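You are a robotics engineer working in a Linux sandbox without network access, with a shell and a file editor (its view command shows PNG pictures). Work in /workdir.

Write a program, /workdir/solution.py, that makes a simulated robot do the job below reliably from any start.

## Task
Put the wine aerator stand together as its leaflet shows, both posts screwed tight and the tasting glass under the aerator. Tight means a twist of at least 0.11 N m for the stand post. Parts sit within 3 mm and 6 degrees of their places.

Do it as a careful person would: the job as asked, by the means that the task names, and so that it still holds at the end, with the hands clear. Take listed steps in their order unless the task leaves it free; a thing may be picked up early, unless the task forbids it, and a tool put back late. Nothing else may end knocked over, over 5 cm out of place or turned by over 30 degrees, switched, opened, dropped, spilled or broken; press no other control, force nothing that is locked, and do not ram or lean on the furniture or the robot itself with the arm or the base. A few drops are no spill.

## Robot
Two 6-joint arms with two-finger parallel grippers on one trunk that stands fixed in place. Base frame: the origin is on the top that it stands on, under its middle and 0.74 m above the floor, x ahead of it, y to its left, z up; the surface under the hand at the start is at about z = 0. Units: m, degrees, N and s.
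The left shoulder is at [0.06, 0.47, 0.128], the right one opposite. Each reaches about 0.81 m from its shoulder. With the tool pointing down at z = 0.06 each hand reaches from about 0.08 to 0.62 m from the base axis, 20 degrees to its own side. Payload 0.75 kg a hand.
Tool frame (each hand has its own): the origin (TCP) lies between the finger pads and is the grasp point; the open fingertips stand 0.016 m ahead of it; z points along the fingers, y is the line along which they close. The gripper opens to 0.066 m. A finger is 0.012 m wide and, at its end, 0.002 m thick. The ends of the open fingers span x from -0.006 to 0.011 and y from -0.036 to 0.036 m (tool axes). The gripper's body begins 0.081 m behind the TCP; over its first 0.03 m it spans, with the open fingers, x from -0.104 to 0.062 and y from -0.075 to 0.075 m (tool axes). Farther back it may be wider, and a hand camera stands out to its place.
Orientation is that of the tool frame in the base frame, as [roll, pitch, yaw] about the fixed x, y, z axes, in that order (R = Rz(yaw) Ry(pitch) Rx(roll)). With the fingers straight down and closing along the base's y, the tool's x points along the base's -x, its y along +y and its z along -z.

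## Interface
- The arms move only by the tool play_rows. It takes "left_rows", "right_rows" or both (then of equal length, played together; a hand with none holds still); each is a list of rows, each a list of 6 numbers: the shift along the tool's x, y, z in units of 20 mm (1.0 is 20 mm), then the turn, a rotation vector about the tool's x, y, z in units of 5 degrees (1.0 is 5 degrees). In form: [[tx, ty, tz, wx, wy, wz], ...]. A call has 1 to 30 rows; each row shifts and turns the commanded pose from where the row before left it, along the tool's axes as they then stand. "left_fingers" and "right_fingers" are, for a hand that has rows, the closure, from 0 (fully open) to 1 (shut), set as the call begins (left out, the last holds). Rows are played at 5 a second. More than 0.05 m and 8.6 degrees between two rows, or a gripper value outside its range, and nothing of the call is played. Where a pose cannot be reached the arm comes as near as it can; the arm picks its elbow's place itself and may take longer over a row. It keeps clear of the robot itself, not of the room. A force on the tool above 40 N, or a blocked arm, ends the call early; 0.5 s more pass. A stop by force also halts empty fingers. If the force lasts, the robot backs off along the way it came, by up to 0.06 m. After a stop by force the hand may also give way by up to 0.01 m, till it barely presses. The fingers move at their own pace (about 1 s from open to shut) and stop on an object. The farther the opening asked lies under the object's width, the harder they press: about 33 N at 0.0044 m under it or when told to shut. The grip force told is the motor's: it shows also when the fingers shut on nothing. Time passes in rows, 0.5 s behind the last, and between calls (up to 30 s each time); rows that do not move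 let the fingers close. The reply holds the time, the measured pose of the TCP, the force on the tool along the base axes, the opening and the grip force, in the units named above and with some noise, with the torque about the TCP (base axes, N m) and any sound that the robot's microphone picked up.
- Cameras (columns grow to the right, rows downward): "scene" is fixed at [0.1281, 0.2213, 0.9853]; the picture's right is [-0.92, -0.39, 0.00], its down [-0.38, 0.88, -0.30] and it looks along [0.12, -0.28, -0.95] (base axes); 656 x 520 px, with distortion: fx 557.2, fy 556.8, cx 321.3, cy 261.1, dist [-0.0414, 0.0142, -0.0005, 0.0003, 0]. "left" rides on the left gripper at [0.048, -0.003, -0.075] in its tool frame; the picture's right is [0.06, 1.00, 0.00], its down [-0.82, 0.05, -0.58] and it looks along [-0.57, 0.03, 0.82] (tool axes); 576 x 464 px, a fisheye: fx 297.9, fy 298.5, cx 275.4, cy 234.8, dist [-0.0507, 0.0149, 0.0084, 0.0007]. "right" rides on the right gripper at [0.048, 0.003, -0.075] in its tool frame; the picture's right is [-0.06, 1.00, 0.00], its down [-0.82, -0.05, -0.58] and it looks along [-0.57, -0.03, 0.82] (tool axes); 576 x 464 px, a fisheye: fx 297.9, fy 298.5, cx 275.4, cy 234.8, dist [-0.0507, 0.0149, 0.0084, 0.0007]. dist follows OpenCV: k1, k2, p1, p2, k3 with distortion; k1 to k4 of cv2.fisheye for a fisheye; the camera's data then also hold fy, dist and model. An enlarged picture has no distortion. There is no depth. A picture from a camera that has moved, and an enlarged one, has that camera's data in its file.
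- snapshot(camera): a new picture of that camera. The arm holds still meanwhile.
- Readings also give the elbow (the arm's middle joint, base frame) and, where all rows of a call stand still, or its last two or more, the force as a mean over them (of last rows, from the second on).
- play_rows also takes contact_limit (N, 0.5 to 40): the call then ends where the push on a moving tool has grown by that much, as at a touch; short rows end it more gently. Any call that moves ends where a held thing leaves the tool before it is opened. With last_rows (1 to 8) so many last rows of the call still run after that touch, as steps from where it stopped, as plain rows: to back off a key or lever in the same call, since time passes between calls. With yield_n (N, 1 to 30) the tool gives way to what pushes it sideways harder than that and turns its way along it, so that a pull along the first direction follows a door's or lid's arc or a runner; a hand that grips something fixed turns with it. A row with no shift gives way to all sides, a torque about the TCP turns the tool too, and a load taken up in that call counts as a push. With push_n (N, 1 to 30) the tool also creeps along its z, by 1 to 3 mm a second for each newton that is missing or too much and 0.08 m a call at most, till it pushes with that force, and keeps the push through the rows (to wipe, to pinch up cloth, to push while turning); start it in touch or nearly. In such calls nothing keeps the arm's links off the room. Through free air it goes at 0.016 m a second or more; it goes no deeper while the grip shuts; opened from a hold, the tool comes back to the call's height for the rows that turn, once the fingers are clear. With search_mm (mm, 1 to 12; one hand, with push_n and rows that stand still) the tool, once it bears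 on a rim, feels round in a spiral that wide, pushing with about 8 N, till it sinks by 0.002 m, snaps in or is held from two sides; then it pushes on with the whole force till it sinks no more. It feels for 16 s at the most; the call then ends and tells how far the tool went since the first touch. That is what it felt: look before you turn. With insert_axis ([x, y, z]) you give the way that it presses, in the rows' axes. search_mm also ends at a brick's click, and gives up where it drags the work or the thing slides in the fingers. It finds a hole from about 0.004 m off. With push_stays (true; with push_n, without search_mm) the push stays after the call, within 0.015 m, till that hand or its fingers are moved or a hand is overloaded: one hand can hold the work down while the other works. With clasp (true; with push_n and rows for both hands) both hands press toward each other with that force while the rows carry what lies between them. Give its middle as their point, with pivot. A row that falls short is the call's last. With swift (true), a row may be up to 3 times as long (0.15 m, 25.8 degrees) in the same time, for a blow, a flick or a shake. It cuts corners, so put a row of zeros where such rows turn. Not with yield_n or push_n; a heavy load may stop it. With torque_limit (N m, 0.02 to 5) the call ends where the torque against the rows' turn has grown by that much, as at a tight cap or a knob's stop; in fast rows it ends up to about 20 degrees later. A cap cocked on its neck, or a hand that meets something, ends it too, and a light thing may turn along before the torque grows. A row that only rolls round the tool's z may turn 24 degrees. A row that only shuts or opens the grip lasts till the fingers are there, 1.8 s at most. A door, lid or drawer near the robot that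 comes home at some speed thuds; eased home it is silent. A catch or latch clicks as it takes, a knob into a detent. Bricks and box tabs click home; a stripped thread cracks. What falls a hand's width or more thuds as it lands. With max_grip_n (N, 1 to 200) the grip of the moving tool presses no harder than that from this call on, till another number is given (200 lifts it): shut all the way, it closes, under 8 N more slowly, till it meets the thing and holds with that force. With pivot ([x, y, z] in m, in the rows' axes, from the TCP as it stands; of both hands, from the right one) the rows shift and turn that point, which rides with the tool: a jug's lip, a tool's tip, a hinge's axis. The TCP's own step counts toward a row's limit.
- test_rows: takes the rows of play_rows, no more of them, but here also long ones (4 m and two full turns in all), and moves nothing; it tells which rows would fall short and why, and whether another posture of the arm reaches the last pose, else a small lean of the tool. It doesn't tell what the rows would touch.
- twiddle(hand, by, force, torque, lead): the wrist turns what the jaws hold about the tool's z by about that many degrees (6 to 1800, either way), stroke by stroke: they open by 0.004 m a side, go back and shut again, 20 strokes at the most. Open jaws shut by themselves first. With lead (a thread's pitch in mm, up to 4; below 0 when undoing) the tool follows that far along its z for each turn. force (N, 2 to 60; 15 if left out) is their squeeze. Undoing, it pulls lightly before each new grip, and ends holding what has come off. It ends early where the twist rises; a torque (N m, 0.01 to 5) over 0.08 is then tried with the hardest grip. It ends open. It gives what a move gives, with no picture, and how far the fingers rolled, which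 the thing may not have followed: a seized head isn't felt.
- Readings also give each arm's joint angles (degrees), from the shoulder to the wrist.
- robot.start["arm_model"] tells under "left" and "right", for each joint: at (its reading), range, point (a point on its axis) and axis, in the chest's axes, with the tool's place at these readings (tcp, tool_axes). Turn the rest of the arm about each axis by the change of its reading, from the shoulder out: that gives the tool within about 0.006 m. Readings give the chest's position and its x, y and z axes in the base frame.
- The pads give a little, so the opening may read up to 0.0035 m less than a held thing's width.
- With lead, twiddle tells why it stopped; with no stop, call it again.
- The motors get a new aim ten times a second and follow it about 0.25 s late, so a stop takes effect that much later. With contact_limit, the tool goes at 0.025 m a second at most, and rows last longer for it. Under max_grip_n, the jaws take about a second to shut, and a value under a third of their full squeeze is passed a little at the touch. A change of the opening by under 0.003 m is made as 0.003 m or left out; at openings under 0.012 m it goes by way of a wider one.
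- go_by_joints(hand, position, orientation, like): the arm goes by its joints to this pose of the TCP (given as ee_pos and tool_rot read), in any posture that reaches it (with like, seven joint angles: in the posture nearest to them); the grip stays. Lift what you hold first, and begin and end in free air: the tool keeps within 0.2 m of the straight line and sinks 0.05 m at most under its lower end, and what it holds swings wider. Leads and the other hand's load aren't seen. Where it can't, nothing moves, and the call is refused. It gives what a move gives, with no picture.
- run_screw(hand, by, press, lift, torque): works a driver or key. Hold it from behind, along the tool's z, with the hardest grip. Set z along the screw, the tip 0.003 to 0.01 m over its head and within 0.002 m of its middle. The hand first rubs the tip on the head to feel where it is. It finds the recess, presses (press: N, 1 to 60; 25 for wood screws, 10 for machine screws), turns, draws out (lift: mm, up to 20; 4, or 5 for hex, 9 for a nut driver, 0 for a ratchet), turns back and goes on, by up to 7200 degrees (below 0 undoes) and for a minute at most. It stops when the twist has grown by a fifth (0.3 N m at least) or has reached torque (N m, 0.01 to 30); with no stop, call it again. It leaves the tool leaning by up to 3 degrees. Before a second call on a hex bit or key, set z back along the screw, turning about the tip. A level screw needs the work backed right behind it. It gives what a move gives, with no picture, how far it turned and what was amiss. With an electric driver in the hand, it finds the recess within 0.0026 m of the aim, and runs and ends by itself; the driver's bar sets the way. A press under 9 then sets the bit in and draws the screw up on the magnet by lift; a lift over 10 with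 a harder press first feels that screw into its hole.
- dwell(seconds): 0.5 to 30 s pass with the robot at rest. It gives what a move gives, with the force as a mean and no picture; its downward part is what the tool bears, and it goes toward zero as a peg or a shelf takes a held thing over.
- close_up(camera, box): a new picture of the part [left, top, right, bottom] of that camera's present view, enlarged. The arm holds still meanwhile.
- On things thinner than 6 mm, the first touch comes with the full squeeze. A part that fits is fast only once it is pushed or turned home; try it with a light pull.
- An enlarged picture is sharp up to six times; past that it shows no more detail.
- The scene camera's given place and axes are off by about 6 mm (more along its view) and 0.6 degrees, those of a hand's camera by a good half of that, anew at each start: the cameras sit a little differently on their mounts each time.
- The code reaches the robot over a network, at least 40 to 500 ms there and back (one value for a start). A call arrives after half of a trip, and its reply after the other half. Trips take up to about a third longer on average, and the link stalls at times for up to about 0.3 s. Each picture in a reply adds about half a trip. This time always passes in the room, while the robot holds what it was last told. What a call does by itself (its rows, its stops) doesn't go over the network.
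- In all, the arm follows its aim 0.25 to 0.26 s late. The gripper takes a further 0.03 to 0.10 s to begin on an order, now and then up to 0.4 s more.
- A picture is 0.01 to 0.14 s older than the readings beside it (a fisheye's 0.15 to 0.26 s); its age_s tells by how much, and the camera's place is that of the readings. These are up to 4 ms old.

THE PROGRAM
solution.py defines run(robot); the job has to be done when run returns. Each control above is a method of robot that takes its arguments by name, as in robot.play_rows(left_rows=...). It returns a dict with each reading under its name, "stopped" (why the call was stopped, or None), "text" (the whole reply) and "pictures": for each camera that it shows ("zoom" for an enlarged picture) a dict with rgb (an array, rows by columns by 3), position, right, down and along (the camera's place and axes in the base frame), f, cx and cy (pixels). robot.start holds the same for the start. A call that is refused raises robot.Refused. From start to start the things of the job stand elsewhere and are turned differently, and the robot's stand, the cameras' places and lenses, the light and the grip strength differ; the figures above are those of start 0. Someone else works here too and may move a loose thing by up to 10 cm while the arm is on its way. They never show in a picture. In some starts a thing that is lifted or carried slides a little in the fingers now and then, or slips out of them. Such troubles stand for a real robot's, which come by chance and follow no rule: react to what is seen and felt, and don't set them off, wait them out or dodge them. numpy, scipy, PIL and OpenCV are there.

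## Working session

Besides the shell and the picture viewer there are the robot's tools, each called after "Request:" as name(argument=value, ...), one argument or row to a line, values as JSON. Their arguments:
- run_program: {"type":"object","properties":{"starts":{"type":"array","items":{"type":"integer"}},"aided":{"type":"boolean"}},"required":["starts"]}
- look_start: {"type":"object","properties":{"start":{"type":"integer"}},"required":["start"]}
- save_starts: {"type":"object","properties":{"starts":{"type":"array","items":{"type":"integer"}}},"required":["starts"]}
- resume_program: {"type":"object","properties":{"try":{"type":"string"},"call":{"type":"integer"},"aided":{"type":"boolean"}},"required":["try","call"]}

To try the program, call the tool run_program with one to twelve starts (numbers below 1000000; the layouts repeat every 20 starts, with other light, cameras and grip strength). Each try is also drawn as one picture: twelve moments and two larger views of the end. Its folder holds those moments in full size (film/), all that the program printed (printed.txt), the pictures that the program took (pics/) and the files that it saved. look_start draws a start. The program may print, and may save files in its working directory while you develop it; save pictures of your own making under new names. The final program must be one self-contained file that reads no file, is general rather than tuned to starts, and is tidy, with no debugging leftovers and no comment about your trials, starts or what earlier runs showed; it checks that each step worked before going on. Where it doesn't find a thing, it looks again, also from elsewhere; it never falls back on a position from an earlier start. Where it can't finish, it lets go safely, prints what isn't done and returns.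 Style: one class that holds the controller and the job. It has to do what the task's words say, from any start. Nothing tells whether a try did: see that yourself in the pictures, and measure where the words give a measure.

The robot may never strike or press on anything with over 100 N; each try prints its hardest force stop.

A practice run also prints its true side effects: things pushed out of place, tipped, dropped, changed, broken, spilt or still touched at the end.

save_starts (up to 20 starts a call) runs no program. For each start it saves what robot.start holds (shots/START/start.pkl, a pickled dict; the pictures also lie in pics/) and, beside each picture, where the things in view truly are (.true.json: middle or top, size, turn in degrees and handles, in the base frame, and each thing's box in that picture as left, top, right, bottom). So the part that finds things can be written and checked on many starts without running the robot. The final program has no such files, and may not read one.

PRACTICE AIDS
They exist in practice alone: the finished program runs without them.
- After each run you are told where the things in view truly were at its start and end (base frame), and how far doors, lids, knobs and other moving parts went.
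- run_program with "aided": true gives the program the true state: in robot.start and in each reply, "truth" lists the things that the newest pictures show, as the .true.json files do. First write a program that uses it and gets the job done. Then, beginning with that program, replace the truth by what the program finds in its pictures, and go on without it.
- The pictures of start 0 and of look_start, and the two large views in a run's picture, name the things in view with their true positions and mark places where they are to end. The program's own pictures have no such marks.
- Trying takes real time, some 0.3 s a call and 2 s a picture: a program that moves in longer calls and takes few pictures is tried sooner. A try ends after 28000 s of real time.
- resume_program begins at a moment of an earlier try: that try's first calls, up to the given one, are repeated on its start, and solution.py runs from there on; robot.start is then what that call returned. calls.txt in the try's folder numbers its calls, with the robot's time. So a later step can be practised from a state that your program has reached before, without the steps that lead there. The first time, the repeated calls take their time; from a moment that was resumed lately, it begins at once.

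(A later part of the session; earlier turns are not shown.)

```bash
cd /workdir; cat src/50_finding.py src/55_grasps.py
```

```text
# ---------------------------------------------------------------- finding things

def find_board(view):
    """The work board's pose from an overview: the rectangle with most green inside its border and least outside."""
    smooth = cv2.GaussianBlur(view.rgb, (0, 0), 1.5)
    redness = np.log((smooth[..., 0] + 8) / (smooth[..., 1] + 8))
    lit = smooth[..., 1] > 40
    green = np.clip((np.percentile(redness[lit], 3) + 0.12 - redness) / 0.04, 0, 1) * lit
    shape = SHAPES["board"]
    border = slab_outline(shape, np.array([0, 0, 1.0]))[::2]
    shifts = np.mgrid[0.15:0.55:0.008, -0.2:0.2:0.008, 0:1].reshape(3, -1).T
    best = (-1, None)
    for angle in np.radians(np.arange(-12, 13, 2)):
        points = shifts[:, None] + apply(spun(angle), border[:, 0])
        inner, outer = (sample(green, project(view, points + apply(spun(angle), k * border[:, 2])))
                        for k in (-0.01, 0.01))
        score = (inner - outer).mean(1)
        if score.max() > best[0]:
            best = score.max(), frame(shifts[score.argmax()]) @ spun(angle)
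    return fit([view], outliner([(shape, np.eye(4))]), best[1], spread(0.005, 0, 0, 1))


def ground_height(floors, points):
    """The height of the table, or of the uppermost of the plates that lie on it, under each point."""
    heights = np.zeros(points.shape[:-1])
    for floor in floors:
        over = np.all(np.abs(apply(inverse(floor.pose), points)[..., :2]) < floor.shape.half, -1)
        heights[over] = floor.pose[2, 3] + floor.shape.height
    return heights


def grounded(shape, pose, floors):
    """The pose raised or lowered until the shape touches the ground."""
    points = apply(pose, surface_points(shape))
    return raised(pose, np.max(ground_height(floors, points) - points[:, 2]))


def corners_in(view, points):
    return np.int32(np.clip(project(view, points), -5000, 5000))


def patch_mask(view, pose, low, high):
    """Marks the pixels that show a level rectangle."""
    corners = [(low[0], low[1], 0), (high[0], low[1], 0), (high[0], high[1], 0), (low[0], high[1], 0)]
    border = apply(pose, np.vstack([np.linspace(a, b, 40) for a, b in zip(corners, corners[1:] + corners[:1])]))
    return cv2.fillPoly(np.zeros(view.usable.shape, np.uint8), [corners_in(view, border)], 1)


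def strangeness(shades, colours):
    """How many standard deviations each pixel's shade is away from what most of the colours are like."""
    def squared(values):
        return np.sum((values - mean) @ np.linalg.inv(scatter) * (values - mean), -1)

    mean, scatter = np.median(colours, 0), np.eye(3) * 0.03 ** 2 + 0.3 ** 2
    for _ in range(4):
        typical = colours[squared(colours) <= np.percentile(squared(colours), 72)]
        mean, scatter = typical.mean(0), 1.8 * np.cov(typical.T) + np.eye(3) * 0.008 ** 2 + 0.07 ** 2
    return np.sqrt(squared(shades))


def clues(view, floors, ground, unexplained):
    """For each pixel, from 0 to 1: how little it looks like the ground behind it, and how red it is."""
    shades = np.log(cv2.GaussianBlur(view.rgb, (0, 0), 1.0) + 10)
    levels, rim, brush = np.zeros(view.usable.shape), np.zeros(view.usable.shape, bool), np.ones((5, 5))
    for floor in floors:
        top, foot = (patch_mask(view, raised(floor.pose, z), -floor.shape.half, floor.shape.half)
                     for z in (floor.shape.height, 0))
        levels[top > 0] = floor.pose[2, 3] + floor.shape.height
        rim |= cv2.dilate(top | foot, brush) > cv2.erode(top, brush)
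    pixels, strange = project(view, ground), np.full(levels.shape, 99.0)
    for level in np.unique(ground[..., 2]):
        colours = sample(shades, pixels[(ground[..., 2] == level) & (sample(unexplained, pixels) > 0.99)])
        if len(colours) > 100:
            strange[levels == level] = strangeness(shades[levels == level], colours)
    odd, red = ~rim * (strange - 2) / 2.5, (shades[..., 0] - shades[..., 1] - 0.45) / 0.2
    return np.float32(np.clip(np.dstack([odd, red]), 0, 1))


def vote(views, floors, bodies):
    """For each cell of the work area, layer by layer above the ground, how much of each clue the views see there.

    What shows one of the known bodies, or lies beyond the work area, has no say.
    """
    ground = WORK_AREA + ground_height(floors, WORK_AREA)[..., None] * (0, 0, 1)
    cells = ground + np.arange(0.5, 30)[:, None, None, None] * (0, 0, CELL)
    known = [apply(pose, surface_points(shape)) for shape, pose in bodies
             if shape.reach < 0.35 and shape is not SHAPES["base"]]
    filled, weights = 0, 0.3
    for view in views:
        unexplained = view.usable * patch_mask(view, np.eye(4), (-0.01, -0.55), (floors[0].pose[0, 3] + 0.175, 0.55))
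        for points in known:
            ahead = points[unit(apply(inverse(view.pose), points))[:, 2] > 0.3]
            if len(ahead):
                cv2.fillConvexPoly(unexplained, cv2.convexHull(corners_in(view, ahead)), 0)
        unexplained, pixels = cv2.erode(unexplained, np.ones((5, 5))), project(view, cells)
        weight = sample(unexplained, pixels) * 0.06 / np.sum((cells - view.pose[:3, 3]) ** 2, -1).clip(0.02, 0.2)
        filled = filled + weight[..., None] * sample(clues(view, floors, ground, unexplained), pixels)
        weights = weights + weight
    return np.float32(filled / weights[..., None])


def overlap(points, bodies):
    """The greatest share of the points that lies within one of the bodies."""
    shares = [distance_to(shape, apply(inverse(pose), points)) <= 0 if shape.round
              else is_solid(shape, apply(inverse(pose), points)) for shape, pose in bodies]
    return np.mean(shares, 1).max()


def guesses(shape, tilt, perch, filled, floors, bodies, count):
    """Poses with this tilt and height over the ground at which the shape covers much that is filled, and no body."""
    surface = surface_points(shape)
    probes = np.random.default_rng(0).uniform(-0.02, 0.02, (6000, 3)) + np.resize(surface, (6000, 3))
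    distances = distance_to(shape, probes)
    inside = probes[distances <= 0 if shape.round else is_solid(shape, probes)][:120]
    around = probes[(distances > 0.003) & (distances < 0.018)][:200]
    pad = int(shape.reach / CELL) + 6
    windows = sliding_window_view(np.pad(filled, ((0, 0), (pad, pad), (pad, pad))), filled.shape[1:], (1, 2))
    found = []
    for heading in [0] if shape.round and tilt % 180 == 0 else range(0, 360 if tilt else 180, 15):
        turn = spun(np.radians(heading)) @ frame(rotvec=(0, np.radians(tilt), 0)) @ frame((0, 0, -shape.height / 2))
        turn = raised(turn, perch - apply(turn, surface)[:, 2].min())
        means = []
        for points in apply(turn, inside), apply(turn, around):
            x, y, z = np.int32(np.floor(points / CELL + (pad + 0.5, pad + 0.5, 0))).T
            keep = (z >= 0) & (z < len(filled))
            means.append(windows[z[keep], x[keep], y[keep]].mean(0))
        score = means[0] - 0.7 * means[1]
        peaks = (score == cv2.dilate(score, np.ones((9, 9)))) & (score > 0.02)
        found += [(value, frame(place) @ turn) for value, place in zip(score[peaks], WORK_AREA[peaks])]
    chosen = []
    for _, pose in sorted(found, key=lambda item: -item[0])[:300]:
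        pose = raised(grounded(shape, pose, floors), perch)
        if all(mismatch(shape, pose, other) > 0.4 * shape.reach for other in chosen) \
                and overlap(apply(pose, inside), bodies) < 0.12:
            chosen.append(pose)
            if len(chosen) == count:
                break
    return chosen


def mismatch(shape, pose, other):
    """How far the ends of a shape lie apart in two poses."""
    if shape.round:
        ends = np.array([(0, 0, 0), (0, 0, max(shape.height, shape.radius))])
        return np.linalg.norm(apply(pose, ends) - apply(other, ends), axis=1).max()
    ends = np.array([(0, side * shape.half[1], shape.height / 2) for side in (1, -1)])
    return min(np.linalg.norm(apply(pose, ends) - apply(other, order), axis=1).max() for order in (ends, ends[::-1]))


def middle(thing, pose=None):
    return apply(thing.pose if pose is None else pose, (0, 0, thing.shape.height / 2))


def nearest(views, point, count):
    """The views that show a point from closest by."""
    return sorted(views, key=lambda view: np.linalg.norm(view.pose[:3, 3] - point)
                  - sample(view.usable, project(view, point[None]))[0])[:count]


def is_plumb(pose):
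    return abs(pose[2, 2]) > 0.997


def levelled(pose, pivot):
    """The pose turned about a pivot until its z axis is plumb."""
    axis = pose[:3, 2]
    turn = np.cross(axis, (0, 0, np.sign(axis[2])))
    return displaced(pose, np.r_[0, 0, 0, unit(turn) * np.arcsin(np.linalg.norm(turn))], pivot)


# ---------------------------------------------------------------- grasps

def opening_for(thing):
    return min(HOLDS[thing.kind][0] + 0.018, OPEN)


def has_hold(arm, thing):
    return abs(arm.gap + 0.0015 - HOLDS[thing.kind][0]) < 0.004


def touches_pads(shape, grip, gap):
    """Whether a shape that lies so in the tool frame reaches both fingers' pads, and does not go through them."""
    def distances(depth):
        return [distance_to(shape, apply(inverse(grip), pad)).min()
                for pad in on_fingers([(3, depth, z) for z in range(-8, 17, 4)], gap)]

    return max(distances(0)) < 0.002 and min(distances(5)) > 0


def symmetries(shape):
    return np.array([spun(angle) for angle in np.radians(np.arange(0, 360, 5 if shape.round else 180))])


def holds_of(thing):
    """The ways to hold a thing, as tool poses in its frame, and what speaks against each."""
    spots = [(0, 0), *SPARE_SPOTS.get(thing.kind, [])]
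    ways = [(shift, lift, lean, roll) for shift, lift in spots for lean in range(0, 181, 10) for roll in (0, np.pi)]
    poses = [tool_pose((0, shift, HOLDS[thing.kind][1] + lift), 90, lean) @ spun(roll) @ frame(-PAD)
             for shift, lift, lean, roll in ways]
    shift, lift, lean, _ = np.transpose(ways)
    sideways = 2.0 if thing.kind == "glass" else 0.6  # glass is hard to see from the side
    return np.array(poses), 8 * np.abs(shift) + 60 * np.abs(lift) + sideways * np.sin(np.radians(lean)) ** 2


def backed_off(thing, pose, tools):
    """The tool poses drawn back along the fingers until these are clear of the thing."""
    points = apply(pose, surface_points(thing.shape))
    depth = np.sum(tools[..., :3, 3] * tools[..., :3, 2], -1) - (tools[..., :3, 2] @ points.T).min(-1)
    out = tools.copy()
    out[..., :3, 3] -= tools[..., :3, 2] * (depth[..., None] + 0.028)
    return out


def clearing(thing, pose, bodies):
    """How high a thing has to rise from a pose to be free of all around it."""
    heights = np.arange(0.034, 0.1, 0.006)
    free = room(np.array([raised(pose, height) for height in heights]), surface_points(thing.shape), bodies) > 0.014
    return heights[free.argmax()]


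def awkwardness(joints):
    """What speaks against postures: a stretched arm sticks and slips, and a twisted wrist has little way left."""
    return (np.maximum(0.85 - joints[..., 2], 0) + 0.15 * joints[..., 3] ** 2 + 0.02 * joints[..., 5] ** 2
            + np.maximum(0.6 - joints[..., 4], 0))


def cheapest(costs, count):
    """The indices of the lowest finite costs."""
    return np.argsort(costs)[:min(count, np.isfinite(costs).sum())]


def grasp_costs(arm, thing, pose, tools, bodies, reserve=0.0):
    """What speaks against taking up or setting down a thing with the tool so; infinite if it cannot be done."""
    floors = [body for body in bodies if any(body[0] is SHAPES[kind] for kind in ("table", "board", "base"))]
    others = [body for body in bodies if not any(body is floor for floor in floors)]
    back, high = backed_off(thing, pose, tools), raised(tools, clearing(thing, pose, bodies))
    stops = np.array([tools, (tools + back) / 2, back, (tools + high) / 2, high])
    joints = joints_for(arm, stops.reshape(-1, 4, 4)).reshape(len(stops), -1, 6)
    wrist_height = tools[:, 2, 3] - HAND * tools[:, 2, 2]
    costs = np.where(in_range(joints, 20 * reserve).all(0) & (tools[:, 2, 2] < 0.1) & (wrist_height > 0.085),
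                     awkwardness(joints).max(0), np.inf)
    gap = opening_for(thing)
    for points, near, least, wanted in ((np.vstack(finger_points(gap)), floors, -0.001, 0.003),
                                        (GRIPPER_BODY, [*floors, (thing.shape, pose)], 0.003, 0.015)):
        left = np.isfinite(costs)
        space = room(tools[left], points, near)
        costs[left] += np.where(space < least + reserve, np.inf, np.maximum(1 - space / wanted, 0))
    space, least = np.full(len(tools), FAR), 0.0015 + reserve
    for postures in joints:
        left = np.isfinite(costs) & (space > least)
        if left.any():
            space[left] = np.minimum(space[left], arm_room(arm, postures[left], others, gap))
    costs += np.where(space > least, 2 * np.maximum(1 - space / 0.016, 0) ** 2, np.inf)
    return costs + 2 * tools[:, 2, 1] ** 2 + 3 * np.maximum(tools[:, 2, 2] + 0.55, 0)


def grasp_table(arms, thing, pose, bodies, unrest):
    """For each arm and hold, the cost of the best grasp of a thing at a pose, and the tool's pose for it.

    Unrest shuffles the costs, so that a plan that keeps failing gives way to another.
    """
    holds, faults = holds_of(thing)
    tools = pose @ symmetries(thing.shape)[None] @ holds[:, None]
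    costs = np.array([grasp_costs(arm, thing, pose, tools.reshape(-1, 4, 4), bodies, 0.002).reshape(tools.shape[:2])
                      for arm in arms])
    rng = np.random.default_rng([unrest, *np.int32(np.abs(pose[:3, 3]) * 100)])
    shuffle = unrest * (rng.uniform(0, 0.3, (len(arms), 1)) + rng.uniform(0, 0.2, costs.shape[:2]))
    return SimpleNamespace(pose=pose, costs=costs.min(2) + faults / 2 + shuffle,
                           tools=tools[np.arange(len(holds)), costs.argmin(2)])


def first_leg(tables):
    """The first move on the cheapest way from the first table's pose to the last one's: (table, arm, hold), cost."""
    costs = np.array([table.costs.ravel() for table in tables])
    both = costs[:, None] + costs[None]
    legs = both.min(2) + 1.5
    np.fill_diagonal(legs, np.inf)
    remaining = np.r_[np.full(len(tables) - 1, np.inf), 0]
    for _ in range(3):
        remaining = np.minimum(remaining, (legs + remaining).min(1))
    stop = np.argmin(legs[0] + remaining)
    return (tables[stop], *np.unravel_index(both[0, stop].argmin(), tables[0].costs.shape)), (legs[0] + remaining)[stop]


def spare_poses(thing, board, bodies):
    """Poses on free patches all along the board in which a thing can be set down, to be taken up again another way."""
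    bands = np.mgrid[-0.12:0.1:0.01, -0.315:0.315:0.01, 0:1].T.reshape(-1, 3)
    spots = apply(board.pose, bands + (0, 0, SHAPES["board"].height))
    standing = [body for body in bodies if body[0] is not SHAPES["board"] and body[0] is not SHAPES["table"]]
    space = np.min([distance_to(shape, apply(inverse(pose), spots + (0, 0, z)))
                    for shape, pose in standing for z in (0.01, 0.07)], 0).clip(0, FAR) - 0.02 * spots[:, 0]
    best = [band[space[band].argmax()] for band in np.array_split(np.arange(len(spots)), 7)]
    turns = [] if thing.kind == "aerator" else [np.eye(4)] if thing.shape.round else [np.eye(4), spun(np.pi / 2)]
    least, tilt = HALFWAY.get(thing.kind, (np.inf, 0))
    if tilt_of(thing.pose) >= least:
        turns += [spun(heading) @ frame(rotvec=(0, np.radians(tilt), 0)) for heading in np.arange(6) * np.pi / 3]
    poses = np.array([grounded(thing.shape, frame(spot) @ turn @ frame((0, 0, -thing.shape.height / 2)), [board])
                      for spot in spots[best] for turn in turns])
    return list(poses[room(poses, surface_points(thing.shape), standing) > 0.012])


def shoves(arm, thing, bodies):
    """Ways to push a thing 6 cm along the ground with shut fingers: the room that each wins, and its tool poses."""
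    points, centre = apply(thing.pose, surface_points(thing.shape)), middle(thing)
    standing = [(shape, pose) for shape, pose in bodies if pose[2, 3] + shape.height > points[:, 2].min() + 0.004]
    for heading in np.radians(np.arange(0, 360, 15)):
        way = spun(heading)[:3, 0]
        space = np.array([np.min([distance_to(shape, apply(inverse(pose), points + way * length))
                                  for shape, pose in standing], 0) for length in np.linspace(0, 0.06, 7)])
        if space.min() < min(space[0].min(), 0.002) - 0.002:
            continue
        behind = centre + way * (((points - centre) @ way).min() - 0.016)
        stops = behind + np.outer((0, 0, 0.07, 0.06), way) + np.outer((0.07, 0, 0, 0.07), (0, 0, 1))
        for tool in tools_at(behind, (0, 0, 0.013)):
            tools = np.array([frame(stop - behind) @ tool for stop in stops])
            joints = joints_for(arm, np.vstack([between(a, b, 7) for a, b in zip(tools, tools[1:])]))
            if in_range(joints, 0.04).all() and arm_room(arm, joints[:7], [(thing.shape, thing.pose)], 0).min() > 0.004:
                clear = arm_room(arm, joints, bodies, 0).min()
                if clear > 0.003:
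                    yield space[-1].clip(0, 0.04).mean() + min(clear, 0.01) - 0.01 * awkwardness(joints).max(), tools


def rolled(arm, pose, roll):
    """The posture for a tool pose, turned about the fingers until the last joint stands at this angle."""
    for _ in range(3):
        pose = pose @ spun(roll - joints_for(arm, pose)[5])
    return joints_for(arm, pose)
```

```bash
cd /workdir; sed -n 1,370p src/60_controller.py
```

```text
class StandAssembler:
    """Drives both arms and does the job."""

    def __init__(self, robot):
        self.robot = robot
        self.arms = [make_arm(side, robot.start) for side in ("left", "right")]
        self.things = {}
        self.placed = []
        self.holders = []
        self.first_stud = 0.0
        self.surveys = 0
        self.setbacks = 0
        self.searched = False
        self.trouble = None

    def say(self, *a):  # DBG
        print(f"[{getattr(self.robot, 'n', 0)}]", *(round(float(x), 4 if abs(x) < .1 else 2) if isinstance(x, (float, np.floating)) else x for x in a), file=open("debug.txt", "a"))  # DBG
  # DBG
    # ------------------------------------------------------------ moving

    def take_readings(self, reply):
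        for arm in self.arms:
            joints = backward(arm.shoulder, read_pose(reply, arm.side))
            band = np.inf if arm.pressing else friction_band(joints)
            arm.slack = np.clip(arm.slack - (joints - arm.joints), -band, band)
            arm.joints, arm.gap = joints, reply[f"{arm.side}_finger_gap"]
        return reply

    def tool(self, arm):
        return true_tool(arm, arm.joints)

    def play(self, arm, rows, **options):
        if "fingers" in options:
            options[f"{arm.side}_fingers"] = float(np.clip(options.pop("fingers"), 0, 1))
        return self.take_readings(self.robot.play_rows(**{f"{arm.side}_rows": rows}, **options))

    def follow(self, arm, path, stride, **options):
        """Leads the joints through the path, each command ahead by what the joint's friction swallows."""
        commands = [arm.joints + arm.slack]
        for before, after in zip([arm.joints, *path], path):
            band = friction_band(after)
            lead = np.where(np.abs(after - before) > DEAD_BAND, np.sign(after - before) * band,
                            np.clip(commands[-1] - before, -band, band))
            commands.append(after + lead)
        fine = np.vstack([commands[:1], *(np.linspace(a, b, 9)[1:] for a, b in zip(commands, commands[1:]))])
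        way = np.r_[0, np.cumsum(step_sizes(forward(arm.shoulder, fine)[0]) + 1e-9)]
        count = int(1.57 * way[-1] / stride) + 1
        marks = way[-1] * (1 - np.cos(np.linspace(0, np.pi, count + 1))) / 2
        commands = np.column_stack([np.interp(marks, way, column) for column in fine.T])
        for first in range(0, count, 29):
            part = commands[first:first + 30]
            arm.slack = arm.slack + part[-1] - part[0]
            reply = self.play(arm, rows_along(forward(arm.shoulder, part)[0]) + [[0.0] * 6], **options)
            if reply["stopped"]:
                arm.slack, arm.pressing = np.zeros(6), False
                raise RuntimeError(f"the {arm.side} arm was stopped: {reply['stopped']}")

    def slide(self, arm, goal, stride=0.015):
        """Moves the tool straight to a pose."""
        start = self.tool(arm)
        count = int(step_sizes(np.array([start, goal]))[0] / 0.015) + 1
        path = joints_for(arm, np.array(between(start, goal, count)))
        if not path.any(1).all():
            raise RuntimeError(f"the {arm.side} arm cannot reach far enough")
        self.follow(arm, path, stride)

    def settle(self, arm, goal, point=(0, 0, 0), tolerance=0.0008, slop=0.002):
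        """Corrects the tool until a point that rides with it is where the goal puts it; slop is for the height."""
        for _ in range(6):
            tool = self.tool(arm)
            miss = apply(goal, point) - apply(tool, point)
            if np.hypot(*miss[:2]) < tolerance and abs(miss[2]) < slop \
                    and np.linalg.norm(difference(goal, tool)[3:]) < 0.012:
                return
            self.slide(arm, goal)

    def obstacles(self, but=()):
        """Everything to keep off. Until the parts are found, all the space that they may stand in counts."""
        bodies = [(SHAPES["table"], frame((0.3, 0, -SHAPES["table"].height))), (SHAPES["trunk"], np.eye(4)),
                  *((SHAPES["arm stand"], frame((*arm.shoulder[:2], 0))) for arm in self.arms)]
        if "board" in self.things:
            bodies.append((SHAPES["leaflet"], self.things["board"].pose @ LEAFLET))
        if not self.holders:
            bodies.append((SHAPES["unknown"], frame((0.3, 0, 0))))
        return bodies + self.bodies(but)

    def travel(self, arm, *goals):
        """Takes the arm and its load through free air to the first posture that it can get to; returns its index."""
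        load = [apply(arm.grip, surface_points(arm.held.shape))] if arm.held else []
        for index, goal in enumerate(goals):
            way = route(arm, goal, self.obstacles(but=[arm.held]), load)
            if way is not None:
                for posture in way:
                    self.follow(arm, [posture], 0.025 if arm.held else 0.04)
                return index
        raise RuntimeError(f"the {arm.side} arm has no free way")

    def own_side(self, arm, position, heading=0, lean=0):
        """The posture for a pose that is given for the left arm; mirrored for the right one."""
        sign = np.sign(arm.shoulder[1])
        return joints_for(arm, tool_pose(np.multiply(position, (1, sign, 1)), sign * heading, lean))

    def park(self, arm):
        goal = self.own_side(arm, PARKED)
        if np.abs(goal - arm.joints).max() > 0.1:
            self.travel(arm, goal)

    def set_gap(self, arm, gap, **options):
        return self.play(arm, [[0.0] * 6] * 3, fingers=1 - gap / OPEN, **options)

    # ------------------------------------------------------------ looking

    def bodies(self, but=()):
        """Everything that is known to be there, as (shape, pose)."""
        for arm in self.arms:
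            if arm.held:
                arm.held.pose = self.tool(arm) @ arm.grip
        return [(shape, thing.pose @ place) for thing in self.things.values() if not any(thing is b for b in but)
                for shape, place in thing.members]

    def shoot(self, arm):
        """A picture from the resting hand, placed by what is known of the arm."""
        self.play(arm, [[0.0] * 6])
        view = make_view(self.robot.snapshot(camera=arm.side)["pictures"][arm.side])
        view.arm, view.joints, view.gap, view.frame = arm, arm.joints, arm.gap, view.usable
        return view

    def calibrate_mount(self, arm, views):
        """Finds out how the camera sits on the gripper from where it sees the fingers."""
        mount = true_mount(arm)
        local = [SimpleNamespace(**{**vars(view), "pose": mount, "usable": view.frame}) for view in views]
        found = fit(local, lambda view, _: finger_outline(view.gap), np.eye(4), np.diag(ERROR_SIZES[3]), mount[:3, 3])
        if found.score > 0.4:
            learn(arm, lambda errors: true_mount(arm, errors), inverse(found.pose) @ mount,
                  found.information / len(views))

    def known(self, *names):
        return [self.things[name] for name in names if name in self.things]

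    def missing(self):
        return [name for name in NAMES if name not in self.things and name not in self.placed]

    def due(self):
        return next((name for name in SEATS if name not in self.placed), None)

    def lose(self, name):
        """Gives a thing up, to be searched for; the base takes along what stands on it. Returns the error to raise."""
        for lost in [name, *(self.placed if name == "base" else [])]:
            self.things.pop(lost, None)
        return RuntimeError(f"the {name} is not where it should be")

    def free_arm(self, point):
        """The empty hand nearest to a point, with the other one out of its way."""
        arm = min(self.arms, key=lambda arm: (bool(arm.held), np.linalg.norm(arm.shoulder - point)))
        self.take_over(arm)
        return arm

    def locate(self, view):
        """Places a hand camera's view by the board and the base in it, and learns the arm's errors from that."""
        def camera(errors):
            return true_camera(arm, view.joints, errors)

        arm = view.arm
        forget_drift(arm, view.joints)
        view.pose, view.usable = camera(arm.errors), view.frame.copy()
        mask_fingers(view, true_mount(arm), view.gap)
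        slope = sensitivity(arm, camera)
        marks = self.known("board", "base", *self.placed[:2])
        members = [(shape, thing.pose @ place) for thing in marks for shape, place in thing.members]
        found = fit([view], outliner(members, self.bodies(but=marks)), np.eye(4),
                    np.linalg.cholesky(slope @ arm.covariance @ slope.T), view.pose[:3, 3])
        view.score = found.score
        if found.score > 0.35:
            learn(arm, camera, inverse(found.pose) @ view.pose, found.information)
            view.pose = camera(arm.errors)
        return view

    def look(self, arm):
        return self.locate(self.shoot(arm))

    def survey(self):
        """Pictures of the whole work area from the empty hands; from other places each time."""
        views, rng = [], np.random.default_rng(self.surveys)
        for arm in self.arms:
            for position, heading, lean in [] if arm.held else SURVEY:
                x, y, turn = rng.uniform(-1, 1, 3) * (0.04, 0.04, 25) * (self.surveys > 0)
                goals = np.array([self.own_side(arm, np.add(position, (x, y, z)), heading + turn, lean)
                                  for z in (0, 0.04, 0.08)])
                goals = goals[in_range(goals) & (arm_room(arm, goals, self.obstacles(), arm.gap) > TRAVEL_ROOM)]
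                if len(goals):
                    self.travel(arm, *goals)
                    views.append(self.shoot(arm))
            self.park(arm)
        self.surveys += 1
        return views

    def calibrate(self, views, board_doubt):
        """Learns both arms' errors afresh from the views, and moves the board to where the arms agree that it is."""
        for arm in self.arms:
            sizes = ERROR_SIZES.copy()
            sizes[0, :2] += board_doubt
            arm.errors, arm.covariance = np.zeros(sizes.shape), np.diag(sizes.ravel() ** 2)
            self.calibrate_mount(arm, [view for view in views if view.arm is arm])
        for view in views:
            self.locate(view)
        for view in views:
            self.locate(view)
        if board_doubt:
            left, right = (arm.errors[0, :2] for arm in self.arms)
            turn = (left[0] - right[0]) / (self.arms[0].shoulder[1] - self.arms[1].shoulder[1])
            board = self.things["board"]
            board.pose = spun(turn) @ frame((*-(left + right) / 2, 0)) @ board.pose

    def inspect(self, arm, target, count, distance=0.09):
        """Up to so many close pictures of a point, from directions as different as the arm can manage."""
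        tools = tools_at(target, (0.012, 0, distance))
        joints = joints_for(arm, tools)
        tools, joints = tools[in_range(joints)], joints[in_range(joints)]
        eyes = (tools @ true_mount(arm))[:, :3, 3]
        blocked = [is_hidden(target[None] + 0.04 * unit(eye - target), eye, self.bodies())[0] for eye in eyes]
        cost = 0.05 * np.abs(joints - arm.joints).max(1) + np.array(blocked)
        cost[arm_room(arm, joints, self.obstacles(), arm.gap) < TRAVEL_ROOM] = np.inf
        views = []
        while len(views) < count and np.isfinite(cost).any():
            order = cheapest(cost, 6)
            best = order[self.travel(arm, *joints[order])]
            views.append(self.look(arm))
            cost[best] = np.inf
            cost += np.exp(4 * (unit(eyes - target) @ unit(eyes[best] - target) - 1))
        return views

    def refit(self, thing, views, across, up, tilt, start=None):
        """Fits a thing to the views that show it best, given how far it may be off (metres and degrees)."""
        start = thing.pose if start is None else start
        centre = middle(thing, start)
        turn = tilt if thing.shape.round else np.degrees(across / thing.shape.reach)
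        views, outline_of = nearest(views, centre, 6), outliner(thing.members, self.bodies(but=[thing]))
        found = fit(views, outline_of, start, spread(across, up, tilt, turn), centre)
        found.score *= min(found.count / (20 + 15 * len(views)), 1)
        return found

    def candidates(self, name, views, filled, floors, count):
        """Fits of a thing at its likeliest places, best first; no more are tried once one leaves no doubt."""
        thing, found = make_thing(name.split()[-1], np.eye(4)), []
        sure, rests = RESTS[thing.kind]
        others = [body for body in self.obstacles() if body[0] is not SHAPES["unknown"]]
        if name == self.due() and self.first_stud and "base" in self.things:
            seated = self.refit(thing, views, 0.003, 0.003, 4, self.seat(name))
            found += [seated] * bool(seated.pose[2, 3] > self.seat(name)[2, 3] - 0.004)
        for tilt, perch in rests:
            for pose in guesses(thing.shape, tilt, perch, filled[..., int(name == "aerator")], floors, others, count):
                if found and found[-1].score > sure:
                    return found[-1:]
                doubt = (0.003, 7) if tilt % 180 else (0.0012, 1)
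                result = self.refit(thing, views, 0.007, *doubt, pose)
                if result.score > 0.55 * sure:
                    again = self.refit(thing, views, 0.007 if result.score < sure else 0.002, *doubt, result.pose)
                    sunk = (grounded(thing.shape, again.pose, floors) - again.pose)[2, 3]
                    result = again if abs(sunk + perch) < 0.005 else result
                result.score *= 0.85 if tilt > 120 else 1
                found.append(result)
        return sorted(found, key=lambda result: -result.score)

    def adopt(self, name, pose, views):
        """Takes in a thing that has been found; the base brings along what was put on it."""
        thing = self.things[name] = make_thing(name.split()[-1], pose)
        if is_plumb(pose):
            thing.pose = self.refit(thing, views, 0.001, 0.001, 0, levelled(pose, middle(thing))).pose
        if name == "base":
            thing.pose = thing.pose @ spun(np.pi * (thing.pose[1, 1] < 0))
            for part in self.placed:
                self.things[part] = make_thing(part.split()[-1], self.seat(part))

    def identify(self, views):
        """Takes in the missing things that the views show beyond doubt. Returns the candidates for the others."""
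        doubtful = {}
        for count in (3, 5, 12):
            if not self.missing():
                break
            floors = self.known("board", "base")
            filled = vote(views, floors, self.obstacles())
            for name in self.missing():
                found = doubtful[name] = self.candidates(name, views, filled, floors, count)
                if found and found[0].score > RESTS[name.split()[-1]][0] * (0.85 if count == 12 else 1):
                    self.adopt(name, doubtful.pop(name)[0].pose, views)
        return doubtful

    def track_stand(self, views, across=0.0015):
        """Follows the base, which lies loose, with all that stands on it. False if the views show it to be gone."""
        base, group = self.things["base"], self.known("base", *self.placed)
        members = [(shape, inverse(base.pose) @ part.pose @ place) for part in group for shape, place in part.members]
        outline_of = outliner(members, self.bodies(but=group))
        found = fit(views, outline_of, base.pose, spread(across, 0, 0, 600 * across))
        self.say('stand', found.score, found.count, mm(difference(found.pose, base.pose)))  # DBG
        if found.count < 50:
            return True
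        if found.score < 0.42:
            swung = [displaced(base.pose, np.r_[0, 0, 0, 0, 0, turn], apply(base.pose, (0, y, 0)))
                     for y in (-POST_Y, POST_Y) for turn in np.radians([-10, -20, -30]) if found.score < 0.2]
            wide = max((fit(views, outline_of, start, spread(0.006, 0, 0, 4)) for start in [base.pose, *swung]),
                       key=lambda result: result.score * (result.count > 80))
            if wide.score > 1.2 * found.score: self.say('stand wide', wide.score, wide.count, mm(difference(wide.pose, base.pose)))  # DBG
            if wide.count > 80 and wide.score > max(0.19, (1.4 if swung else 1.25) * found.score):
                found = wide
        if found.score < 0.13:
            return False
        motion = found.pose @ inverse(base.pose)
        for thing in group[1:]:
            thing.pose = motion @ thing.pose
        base.pose = found.pose
        return True

    def track(self, thing, views, across, up, tilt, start=None):
        """Updates a thing's pose from the views; tells whether they show it. A loose dish may lie either way up."""
        starts = [thing.pose if start is None else start]
        if thing.kind == "dish" and "dish" not in self.placed:
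            starts.append(starts[0] @ frame((0, 0, thing.shape.height), (0, np.pi, 0)))
        found = max((self.refit(thing, views, across, up, tilt, pose) for pose in starts),
                    key=lambda result: result.score * result.count ** 0.4)
        self.say('track', thing.kind, found.score, found.count, mm(difference(found.pose, thing.pose)))  # DBG
        seen = found.score > 0.62 * RESTS[thing.kind][0]
        if seen:
            thing.pose = found.pose
        return seen

    def track_held(self, arm, view):
        """Finds out how the held thing lies in the fingers, where it can slide down the pads and swing between them."""
        def fit_from(slack, swing=0, drop=0):
            start = frame(PAD + drop * unit(tool[2, :3] * (-1, 0, -1)), (0, np.radians(swing), 0)) @ frame(-PAD)
            doubt = np.diag([0.0015 * slack, 0.0004, 0.001 * slack, *np.radians([0.7, 2 * slack, 0.7])])
            result = fit([view], outline_of, tool @ start @ arm.grip, np.kron(np.eye(2), tool[:3, :3]) @ doubt,
                         apply(tool, PAD))
            result.score *= touches_pads(thing.shape, inverse(tool) @ result.pose, arm.gap)
            return result

        def support(result):
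            return result.score * min(result.count, 80)

        thing, tool = arm.held, self.tool(arm)
        outline_of = outliner(thing.members, self.bodies(but=[thing]))
        drops = [drop for drop in 0.007 * np.arange(-3, 8)
                 if 0 < HOLDS[thing.kind][1] + drop < thing.shape.height + 0.005]
        found = fit_from(1)
        for swings in [0], [-45, -30, -15, 15, 30, 45]:
            other = max((fit_from(2, swing, drop) for swing in swings for drop in drops), key=support)
            self.say('held', found.score, found.count, other.score, other.count, *(mm(np.kron(np.eye(2), tool[:3, :3]).T @ difference(f.pose, tool @ arm.grip)) for f in (found, other)))  # DBG
            if support(other) > 1.15 * support(found):
                found = other
            if found.score > 0.62 * RESTS[thing.kind][0]:
                arm.grip, thing.pose = inverse(tool) @ found.pose, found.pose
                return True
        return False

    def search(self, views):
        """Finds the missing things in the views, with a closer look at whatever only might be one of them."""
        for name, found in self.identify(views).items():
            for candidate in found[:2]:
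                if name not in self.things and candidate.score > 0.17:
                    spot = middle(make_thing(name.split()[-1], candidate.pose))
                    views = views + self.inspect(self.free_arm(spot), spot, 3, 0.14)
                    self.identify(views)

    def take_stock(self):
        """Calibrates the arms on the board and finds everything on it."""
        views = self.survey()
        self.calibrate(views, 0.02)
        self.calibrate(views, 0)
        self.search(views)
```

```bash
cd /workdir; sed -n 371,740p src/60_controller.py; cat src/70_run.py
```

```text
        self.calibrate(views, 0)
        for name in list(self.things)[1:]:
            self.track(self.things[name], views, 0.001, 0.001, 0 if is_plumb(self.things[name].pose) else 1)
        self.holders = [(thing.shape, thing.pose) for thing in self.things.values() if thing.kind in ("post", "bridge")]

    def look_again(self):
        """Goes over the work area anew: confirms what is known, and searches for what is not."""
        views = [self.locate(view) for view in self.survey()]
        if "base" in self.things and not self.track_stand(views, 0.003):
            self.lose("base")
        for name in sorted(set(self.things) - {"board", "base", *self.placed[:-1]}):
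            thing = self.things[name]
            if any(thing is arm.held for arm in self.arms):
                continue
            seen = self.track(thing, views, 0.003, 0.001, 0 if is_plumb(thing.pose) else 3)
            if name in self.placed and not (seen and self.is_seated(name, 0.001)):
                self.placed.remove(name)
            if not seen:
                self.lose(name)
        self.search(views)

    # ------------------------------------------------------------ handling

    def seat(self, name):
        support, height = SEATS[name]
        across = {"first post": self.first_stud, "second post": -self.first_stud}.get(name, 0)
        return self.things[support].pose @ frame((0, across, height))

    def in_seat(self, name):
        return inverse(self.seat(name)) @ self.things[name].pose

    def is_seated(self, name, margin=0.0):
        """Whether a part, as last seen, sits in its seat."""
        thing, pose = self.things[name], self.in_seat(name)
        gauge = pose[:3, 3] if thing.kind == "post" else middle(thing, pose)
        self.say('SEAT', name, np.r_[gauge[:2], pose[2, 3]] * 1e3, tilt_of(pose), np.degrees(np.arctan2(pose[1, 0], pose[0, 0])))  # DBG
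        across, up, tilt = LIMITS.get(thing.kind, (0.005, 0.003, 3))
        return np.hypot(*gauge[:2]) < across + margin and -0.005 < pose[2, 3] < up + margin and tilt_of(pose) < tilt \
            and (thing.shape.round or abs(pose[1, 0]) < 0.05)

    def take_over(self, arm):
        for other in self.arms:
            if other is not arm:
                self.park(other)

    def pick(self, arm, name, tool):
        """Takes up a thing with the tool at about this pose, and lifts it free."""
        thing = self.things[name]
        grip = inverse(tool) @ thing.pose
        self.take_over(arm)
        self.set_gap(arm, opening_for(thing))
        self.travel(arm, joints_for(arm, backed_off(thing, thing.pose, tool)))
        if not self.track(thing, [self.look(arm)], 0.003, 0.0003, 0 if is_plumb(thing.pose) else 2):
            raise self.lose(name)
        tool, bodies = thing.pose @ inverse(grip), self.obstacles(but=[thing])
        if np.isinf(grasp_costs(arm, thing, thing.pose, tool[None], bodies)[0]):
            raise RuntimeError(f"the {name} cannot be taken that way")
        self.settle(arm, backed_off(thing, thing.pose, tool), PAD, 0.0012, 0.003)
        self.slide(arm, tool, 0.008)
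        self.settle(arm, tool, PAD, 0.001, 0.0012)
        self.say('at grasp', mm(difference(self.tool(arm), tool)))  # DBG
        self.set_gap(arm, 0)
        self.say('gap', arm.gap)  # DBG
        if not has_hold(arm, thing):
            self.set_gap(arm, opening_for(thing))
            self.slide(arm, backed_off(thing, thing.pose, tool), 0.008)
            raise self.lose(name)
        height = clearing(thing, thing.pose, bodies)
        arm.held, arm.grip = thing, inverse(self.tool(arm)) @ thing.pose
        arm.grip[1, 3] -= apply(arm.grip, (0, 0, HOLDS[thing.kind][1]))[1]
        self.slide(arm, raised(self.tool(arm), height), 0.008)
        if not self.track_held(arm, self.look(arm)):
            raise RuntimeError(f"the {name} cannot be made out in the fingers")

    def carry(self, arm, poses):
        """Takes the held thing to above the handiest of these poses; returns that one, turned as the thing will be."""
        self.take_over(arm)
        thing, bodies = arm.held, self.obstacles(but=[arm.held])
        options = [pose @ symmetries(thing.shape) for pose in poses]
        costs = np.array([grasp_costs(arm, thing, turns[0], turns @ inverse(arm.grip), bodies) for turns in options])
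        choices = [options[index][costs[index].argmin()] for index in cheapest(costs.min(1), 4)]
        if not choices:
            raise RuntimeError(f"the {thing.kind} cannot be set down the way it is held")
        above = [raised(pose @ inverse(arm.grip), clearing(thing, pose, bodies)) for pose in choices]
        return choices[self.travel(arm, *joints_for(arm, np.array(above)))]

    def offset(self, arm, goal):
        """How far the held thing's foot is from where the tool's goal puts it."""
        return (self.tool(arm) @ arm.grip - goal @ arm.grip)[:3, 3]

    def line_up(self, arm, goal, height):
        """Brings the held thing plumb over its goal. It comes down in even steps, so that no joint has to turn back."""
        for _ in range(4):
            for extra in (0.009, 0.006, 0.003, 0):
                self.slide(arm, raised(goal, height + extra))
                self.say('  line', self.offset(arm, goal) * 1e3)  # DBG
            if np.hypot(*self.offset(arm, goal)[:2]) < HOLDS[arm.held.kind][3]:
                return

    def lower(self, arm, goal):
        """Lets the held thing down in small steps, until it bears."""
        height = self.offset(arm, goal)[2]
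        arm.pressing = True
        for aim in np.linspace(height, -0.003, int(height / 0.003) + 3)[1:]:
            self.slide(arm, raised(goal, aim))
            before, height = height, self.offset(arm, goal)[2]
            self.say('  lower', round(aim * 1e3, 1), self.offset(arm, goal) * 1e3)  # DBG
            if height > aim + 0.0035 and height > before - 0.001:
                return

    def put(self, arm, name):
        """Sets the held part into its seat, and lets go of it once it is seen to sit there."""
        def sight():
            view = self.look(arm)
            if not self.track_stand([view]) and not arm.pressing:
                raise self.lose("base")
            if support != "base":
                self.track(self.things[support], [view], 0.001, 0, 0)
            if not self.track_held(arm, view):
                raise RuntimeError(f"the {name} cannot be made out in the fingers")
            return self.seat(name) @ turn @ inverse(arm.grip)

        def has_room():
            costs = grasp_costs(arm, arm.held, goal @ arm.grip, goal[None], self.obstacles(but=[arm.held]), -0.0005)
            return np.isfinite(costs[0]) and step_sizes(np.array([grip, arm.grip]))[0] < 0.015

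        support, depth, goal = SEATS[name][0], HOLDS[arm.held.kind][2], None
        for _ in range(14):
            if goal is None or not has_room():
                grip = arm.grip
                turn = inverse(self.seat(name)) @ self.carry(arm, [self.seat(name)])
                goal = sight()
            if has_room():
                self.slide(arm, raised(goal, depth + 0.012), 0.008)
                goal = sight()
            if has_room():
                self.line_up(arm, goal, depth + 0.002)
                self.lower(arm, goal)
                goal = sight()
                if self.is_seated(name):
                    break
                self.slide(arm, raised(self.tool(arm), max(depth + 0.008 - self.offset(arm, goal)[2], 0.006)), 0.008)
                arm.pressing = False
        else:
            raise RuntimeError(f"the {name} does not go into its seat")
        self.let_go(arm)
        views = [self.look(arm)]
        if name == "glass":
            views += self.inspect(arm, middle(self.things[name]), 2, 0.11)
        self.track_stand(views)
        if not self.track(self.things[name], views, 0.0015, 0.0007, 1.5):
            raise self.lose(name)

    def set_down(self, arm, poses):
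        """Rests the held thing at one of these poses, and sees how it stays."""
        thing, pose = arm.held, self.carry(arm, poses)
        self.track_held(arm, self.look(arm))
        goal = pose @ inverse(arm.grip)
        self.settle(arm, raised(goal, HOLDS[thing.kind][2] + 0.005), arm.grip[:3, 3], 0.0015)
        self.lower(arm, goal)
        self.let_go(arm)
        expected = frame((middle(thing) - middle(thing, pose)) * (1, 1, 0)) @ pose
        if not self.track(thing, [self.look(arm)], 0.003, 0.001, 0 if is_plumb(pose) else 4, expected):
            self.lose(self.due())

    def let_go(self, arm):
        """Eases off, opens the fingers and draws them back."""
        thing = arm.held
        self.follow(arm, [arm.joints], 0.008)
        thing.pose = self.tool(arm) @ arm.grip
        self.set_gap(arm, opening_for(thing))
        arm.held, arm.pressing = None, False
        self.slide(arm, backed_off(thing, thing.pose, self.tool(arm)), 0.008)

    def resting_places(self, thing):
        poses = spare_poses(thing, self.things["board"], self.obstacles(but=[thing]) + self.holders)
        if thing.kind == "aerator" and "block" in self.things:
            poses.append(raised(self.things["block"].pose, 0.002))
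        return poses

    def shove(self, thing):
        """Pushes a thing out of a place that is too tight to take it from."""
        bodies = self.obstacles(but=[thing])
        ways = [(gain, arm, tools) for arm in self.arms for gain, tools in shoves(arm, thing, bodies)]
        if ways:
            _, arm, tools = max(ways, key=lambda way: way[0])
            self.say('SHOVE', arm.side, tools[1:3, :3, 3])  # DBG
            self.take_over(arm)
            self.set_gap(arm, 0)
            self.travel(arm, joints_for(arm, tools[0]))
            self.look(arm)
            for tool in tools:
                self.slide(arm, tool, 0.006)

    def fetch(self, name):
        """Takes up a part for its seat or, where no grasp suits both ends, moves it to a place from which one does."""
        thing = self.things[name]
        bodies, unrest = self.obstacles(but=[thing]), int(np.clip(self.setbacks - 1, 0, 4))
        here, there = (grasp_table(self.arms, thing, pose, bodies, unrest) for pose in (thing.pose, self.seat(name)))
        (stop, side, hold), cost = first_leg([here, there])
        if unrest or cost > here.costs.min() + there.costs.min() + 3.2:
            stops = [grasp_table(self.arms, thing, pose, bodies, unrest) for pose in self.resting_places(thing)]
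            (stop, side, hold), cost = first_leg([here, *stops, there])
        self.say('PLAN', name, 'LR'[side], 180 - tilt_of(holds_of(thing)[0][hold]), cost, stop is there or (stop.pose[:3, 3], tilt_of(stop.pose)))  # DBG
        if np.isinf(cost):
            if self.setbacks:
                self.shove(thing)
            self.lose(name)
            raise RuntimeError(f"no hand can take the {name} to its place")
        self.pick(self.arms[side], name, here.tools[side, hold])
        if stop is not there:
            self.set_down(self.arms[side], [stop.pose])

    # ------------------------------------------------------------ screwing

    def twist(self, arm, degrees, sink):
        """Rolls the tool the tightening way while it sinks. Returns the torque that the wrist is left with."""
        count = int(degrees / 8) + 1
        reply = self.play(arm, [[0.0, 0.0, sink / 0.02 / count, 0.0, 0.0, degrees / 5 / count]] * count)
        arm.slack[5] = FRICTION[5]
        if reply["stopped"]:
            arm.slack = np.zeros(6)
            raise RuntimeError(f"the {arm.side} hand was stopped while turning: {reply['stopped']}")
        return -float(np.dot(reply[f"{arm.side}_ft_torque"], self.tool(arm)[:3, 2]))

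    def stroke(self, arm, end, friction):
        """Turns the gripped post until the wrist is at its end. Tells whether the post got tight on the way."""
        twists = [0.0, 0.0]
        while arm.joints[5] < end - 0.1 and np.mean(twists[-3:]) < TIGHT and min(twists[-6:]) < 0.1:
            stiff = twists[-1] > 0.1
            degrees = min(10 if stiff else 30, np.degrees(end - arm.joints[5]))
            twists.append(self.twist(arm, degrees, 0.001 if stiff else PITCH * degrees / 360) - friction)
        self.say('stroke', friction, np.array(twists[2:]))  # DBG
        return np.mean(twists[-3:]) > TIGHT or min(twists[-6:]) > 0.1 and np.mean(twists[-6:]) > 0.13

    def screw(self, name):
        """Screws down a post that stands on its stud, stroke by stroke, with the wrist's axis on the post's."""
        def grasp():
            return tool_pose(apply(post.pose, (0, 0, SCREW_HEIGHT)))

        def sight():
            view = self.look(arm)
            if not self.track_stand([view], 0.003):
                raise self.lose("base")
            if not self.track(post, [view], 0.001, 0.002, 0.3, self.seat(name)):
                raise self.lose(name)

        post = self.things[name]
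        arm = self.free_arm(post.pose[:3, 3])
        rolls = [roll for roll in np.radians(np.arange(-145, 146, 5)) if in_range(rolled(arm, grasp(), roll))]
        if not rolls:
            raise RuntimeError(f"no hand reaches over the {name}")
        self.set_gap(arm, opening_for(post))
        self.travel(arm, rolled(arm, backed_off(post, post.pose, grasp()), rolls[0] + 0.5))
        sight()
        self.slide(arm, true_tool(arm, rolled(arm, grasp(), rolls[0] + 0.5)), 0.008)
        friction = np.mean([self.twist(arm, 10, 0) for _ in range(5)])
        tight_strokes = 0
        for _ in range(10):
            self.follow(arm, [rolled(arm, grasp(), rolls[0])], 0.04)
            sight()
            if tight_strokes >= (1 if self.in_seat(name)[2, 3] < 0.0023 else 2):
                break
            self.settle(arm, true_tool(arm, rolled(arm, grasp(), rolls[0])), PAD * (0, 0, 1), 0.0008, 0.004)
            self.set_gap(arm, 0)
            tight_strokes += has_hold(arm, post) and self.stroke(arm, rolls[-1], friction)
            self.set_gap(arm, opening_for(post))
        self.follow(arm, [rolled(arm, grasp(), rolls[0] + 0.5)], 0.04)
        self.slide(arm, backed_off(post, post.pose, self.tool(arm)), 0.008)
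        if not tight_strokes or not self.is_seated(name):
            raise RuntimeError(f"the {name} does not get tight")
        post.pose = self.seat(name)

    # ------------------------------------------------------------ the job

    def advance(self):
        """Does the next thing that the leaflet asks for, or first looks for what is missing."""
        if not self.holders:
            return self.take_stock()
        self.searched = bool(set(self.missing()) - {"block"}) and not self.searched
        if self.searched:
            return self.look_again()
        name = self.due()
        for needed in "base", name:
            if needed not in self.things:
                raise RuntimeError(f"the {needed} is nowhere to be seen")
        if not self.first_stud:
            self.first_stud = -np.copysign(POST_Y, self.in_seat(name)[1, 3])
        if not self.is_seated(name) and not any(arm.held for arm in self.arms):
            self.fetch(name)
        for arm in self.arms:
            if arm.held:
                self.put(arm, name)
        if name in self.things and self.is_seated(name):
            if self.things[name].kind == "post":
                self.screw(name)
            self.placed.append(name)
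            self.setbacks = 0

    def unload(self, arm, anywhere):
        """Leaves the held part in its seat or on a free patch; it is kept while the base is being searched for."""
        thing, has_base = arm.held, "base" in self.things
        thing.pose = self.tool(arm) @ arm.grip
        if has_base and self.is_seated(self.due()):
            return self.let_go(arm)
        if anywhere:
            self.lower(arm, grounded(thing.shape, thing.pose, self.known("board", "base")) @ inverse(arm.grip))
            return self.let_go(arm)
        for _ in range(2 if has_base else 6):
            lifted = joints_for(arm, raised(self.tool(arm), 0.018))
            if in_range(lifted):
                self.follow(arm, [lifted], 0.008)
            arm.pressing = False
        if has_base:
            self.track_held(arm, self.look(arm))
            self.set_down(arm, self.resting_places(thing))

    def clear_hands(self, anywhere):
        for arm in sorted(self.arms, key=lambda arm: not arm.held):
            self.play(arm, [[0.0] * 6] * 3)
            if arm.held and arm.gap < 0.006:
                arm.held, arm.pressing = None, False
                self.lose(self.due())
            if arm.held:
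                self.unload(arm, anywhere)
            if not arm.held and arm.gap < 0.03:
                self.set_gap(arm, 0.04)
            self.park(arm)

    def attempt(self, step, *arguments):
        """Runs a step, and tells whether it went through."""
        try:
            step(*arguments)
        except (RuntimeError, self.robot.Refused) as error:
            self.trouble = error
            self.say('TROUBLE', error)  # DBG
            return False
        return True

    def recover(self):
        """Brings the hands out of the way. If a held part finds no proper place, it is rested on what is below it."""
        self.setbacks += 1
        return any(self.attempt(self.clear_hands, anywhere) for anywhere in (False, False, True, True))

    def check_stand(self):
        """Looks the stand over from several sides, and strikes out the parts that are not seen in their seats."""
        centre = apply(self.things["base"].pose, (0, 0, 0.09))
        views = self.inspect(self.free_arm(centre), centre, 3, 0.17)
        self.track_stand(views)
        self.placed = [name for name in self.placed
                       if self.track(self.things[name], views, 0.001, 0.001, 1) and self.is_seated(name, 0.001)]

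    def work(self):
        self.things["board"] = make_thing("board", find_board(make_view(self.robot.start["pictures"]["scene"])).pose)
        for _ in range(32):
            if not self.due() or not (self.attempt(self.advance) or self.recover()):
                break
        if not self.due() and self.attempt(self.check_stand):
            self.trouble = "seen out of place at the last look"
        self.recover()
        if any(arm.held for arm in self.arms):
            self.attempt(self.clear_hands, True)
        undone = [name for name in SEATS if name not in self.placed]
        print(f"Not done: {', '.join(undone)} ({self.trouble})." if undone else "The stand is put together.")


def run(robot):
    StandAssembler(robot).work()
```

```bash
cd /workdir; sed -n 160,200p runs/026_start102/calls.txt | cut -c1-200; ls runs | tail -30; cat dev/drops.py; cat dev/main.py
```

```text
160 321.1 s play_rows
161 322.8 s play_rows
162 324.4 s play_rows
163 326.1 s play_rows
164 327.7 s play_rows
165 329.5 s play_rows
166 331.4 s play_rows
167 332.8 s play_rows
168 334.6 s play_rows
169 341.5 s play_rows
170 348.4 s play_rows
171 349.8 s play_rows
172 350.9 s play_rows
173 351.2 s snapshot
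174 353.5 s play_rows
175 355.1 s play_rows
176 356.8 s play_rows
177 358.0 s play_rows
178 359.3 s play_rows
179 361.0 s play_rows
180 365.5 s play_rows
181 366.5 s play_rows
182 366.8 s snapshot
183 369.5 s play_rows
184 373.5 s play_rows
185 385.0 s play_rows
186 387.9 s play_rows
187 389.3 s play_rows
188 392.4 s play_rows
189 393.4 s play_rows
190 393.8 s snapshot
191 395.5 s play_rows
192 399.8 s play_rows
193 401.0 s play_rows
194 402.2 s play_rows
195 403.4 s play_rows
196 405.3 s play_rows
197 408.0 s play_rows
198 409.1 s play_rows
199 409.4 s snapshot
200 413.4 s play_rows
024_start47
024_start50
024_start54
024_start57
025_start43
025_start45
025_start57
025_start61
025_start62
025_start64
025_start68
025_start71
026_start100
026_start101
026_start102
026_start103
026_start104
026_start105
026_start106
026_start107
026_start108
026_start109
026_start110
026_start111
027_start102
027_start35
027_start36
027_start9
028_start102
029_start102
class Dropper(StandAssembler):
    def travel(s,arm,*goals):
        name=s.due()
        if arm.held and s.todo.get(name)=='drop':
            del s.todo[name]
            way=route(arm,goals[0],s.obstacles(but=[arm.held]),[apply(arm.grip,surface_points(arm.held.shape))])
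            fine=np.vstack([np.linspace(a,b,11)[1:] for a,b in zip([arm.joints,*way],way)]);k=int(s.rng.uniform(.15,.85)*len(fine))
            for p in [*fine[9:k:10],fine[k]]: s.follow(arm,[p],.025)
            s.bodies();s.say('DROP',name,middle(arm.held)*1e3);print('drop',name,(middle(arm.held)*1e3).round(),end='; ')
            s.set_gap(arm,opening_for(arm.held));s.set_gap(arm,0)
            raise RuntimeError('dropped on purpose')
        return super().travel(arm,*goals)
    def fetch(s,name):
        if s.todo.get(name)!='invert': return super().fetch(name)
        del s.todo[name];thing=s.things[name];keep=HALFWAY[name]
        ups=[grounded(thing.shape,p@frame(rotvec=(0,np.pi,0)),[s.things['board']]) for p in s.resting_places(thing) if tilt_of(p)<1]
        goal=min(ups,key=lambda p:np.linalg.norm(p[:2,3]-(.23,thing.pose[1,3])))
        HALFWAY[name]=(0,keep[1]);s.seat=lambda n:goal if n==name else StandAssembler.seat(s,n)
        try:
            for _ in range(4):
                super().fetch(name)
                arm=next((a for a in s.arms if a.held),None)
                if arm: s.set_down(arm,[goal]);break
                if name not in s.things: break
        finally: del s.seat;HALFWAY[name]=keep
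        print('inverted',name,end='; ')
        raise s.lose(name)
def run(robot):
    robot=Logged(robot);job=robot.job=Dropper(robot)
    rng=job.rng=np.random.default_rng(int(abs(sum(robot.start['left_ee_pos'])+sum(robot.start['left_ft_force']))*1e4))
    job.todo={rng.choice(['first post','second post']):'drop','dish':rng.choice(['drop','invert']),'strainer':rng.choice(['drop','drop','invert']),rng.choice(['bridge','aerator','aerator','glass']):'drop'}
    job.work()
def run(robot):
    robot=Logged(robot);robot.job=StandAssembler(robot);robot.job.work()
    print(*[l[:110] for l in open("debug.txt") if "TROUBLE" in l][:6],sep="")
```

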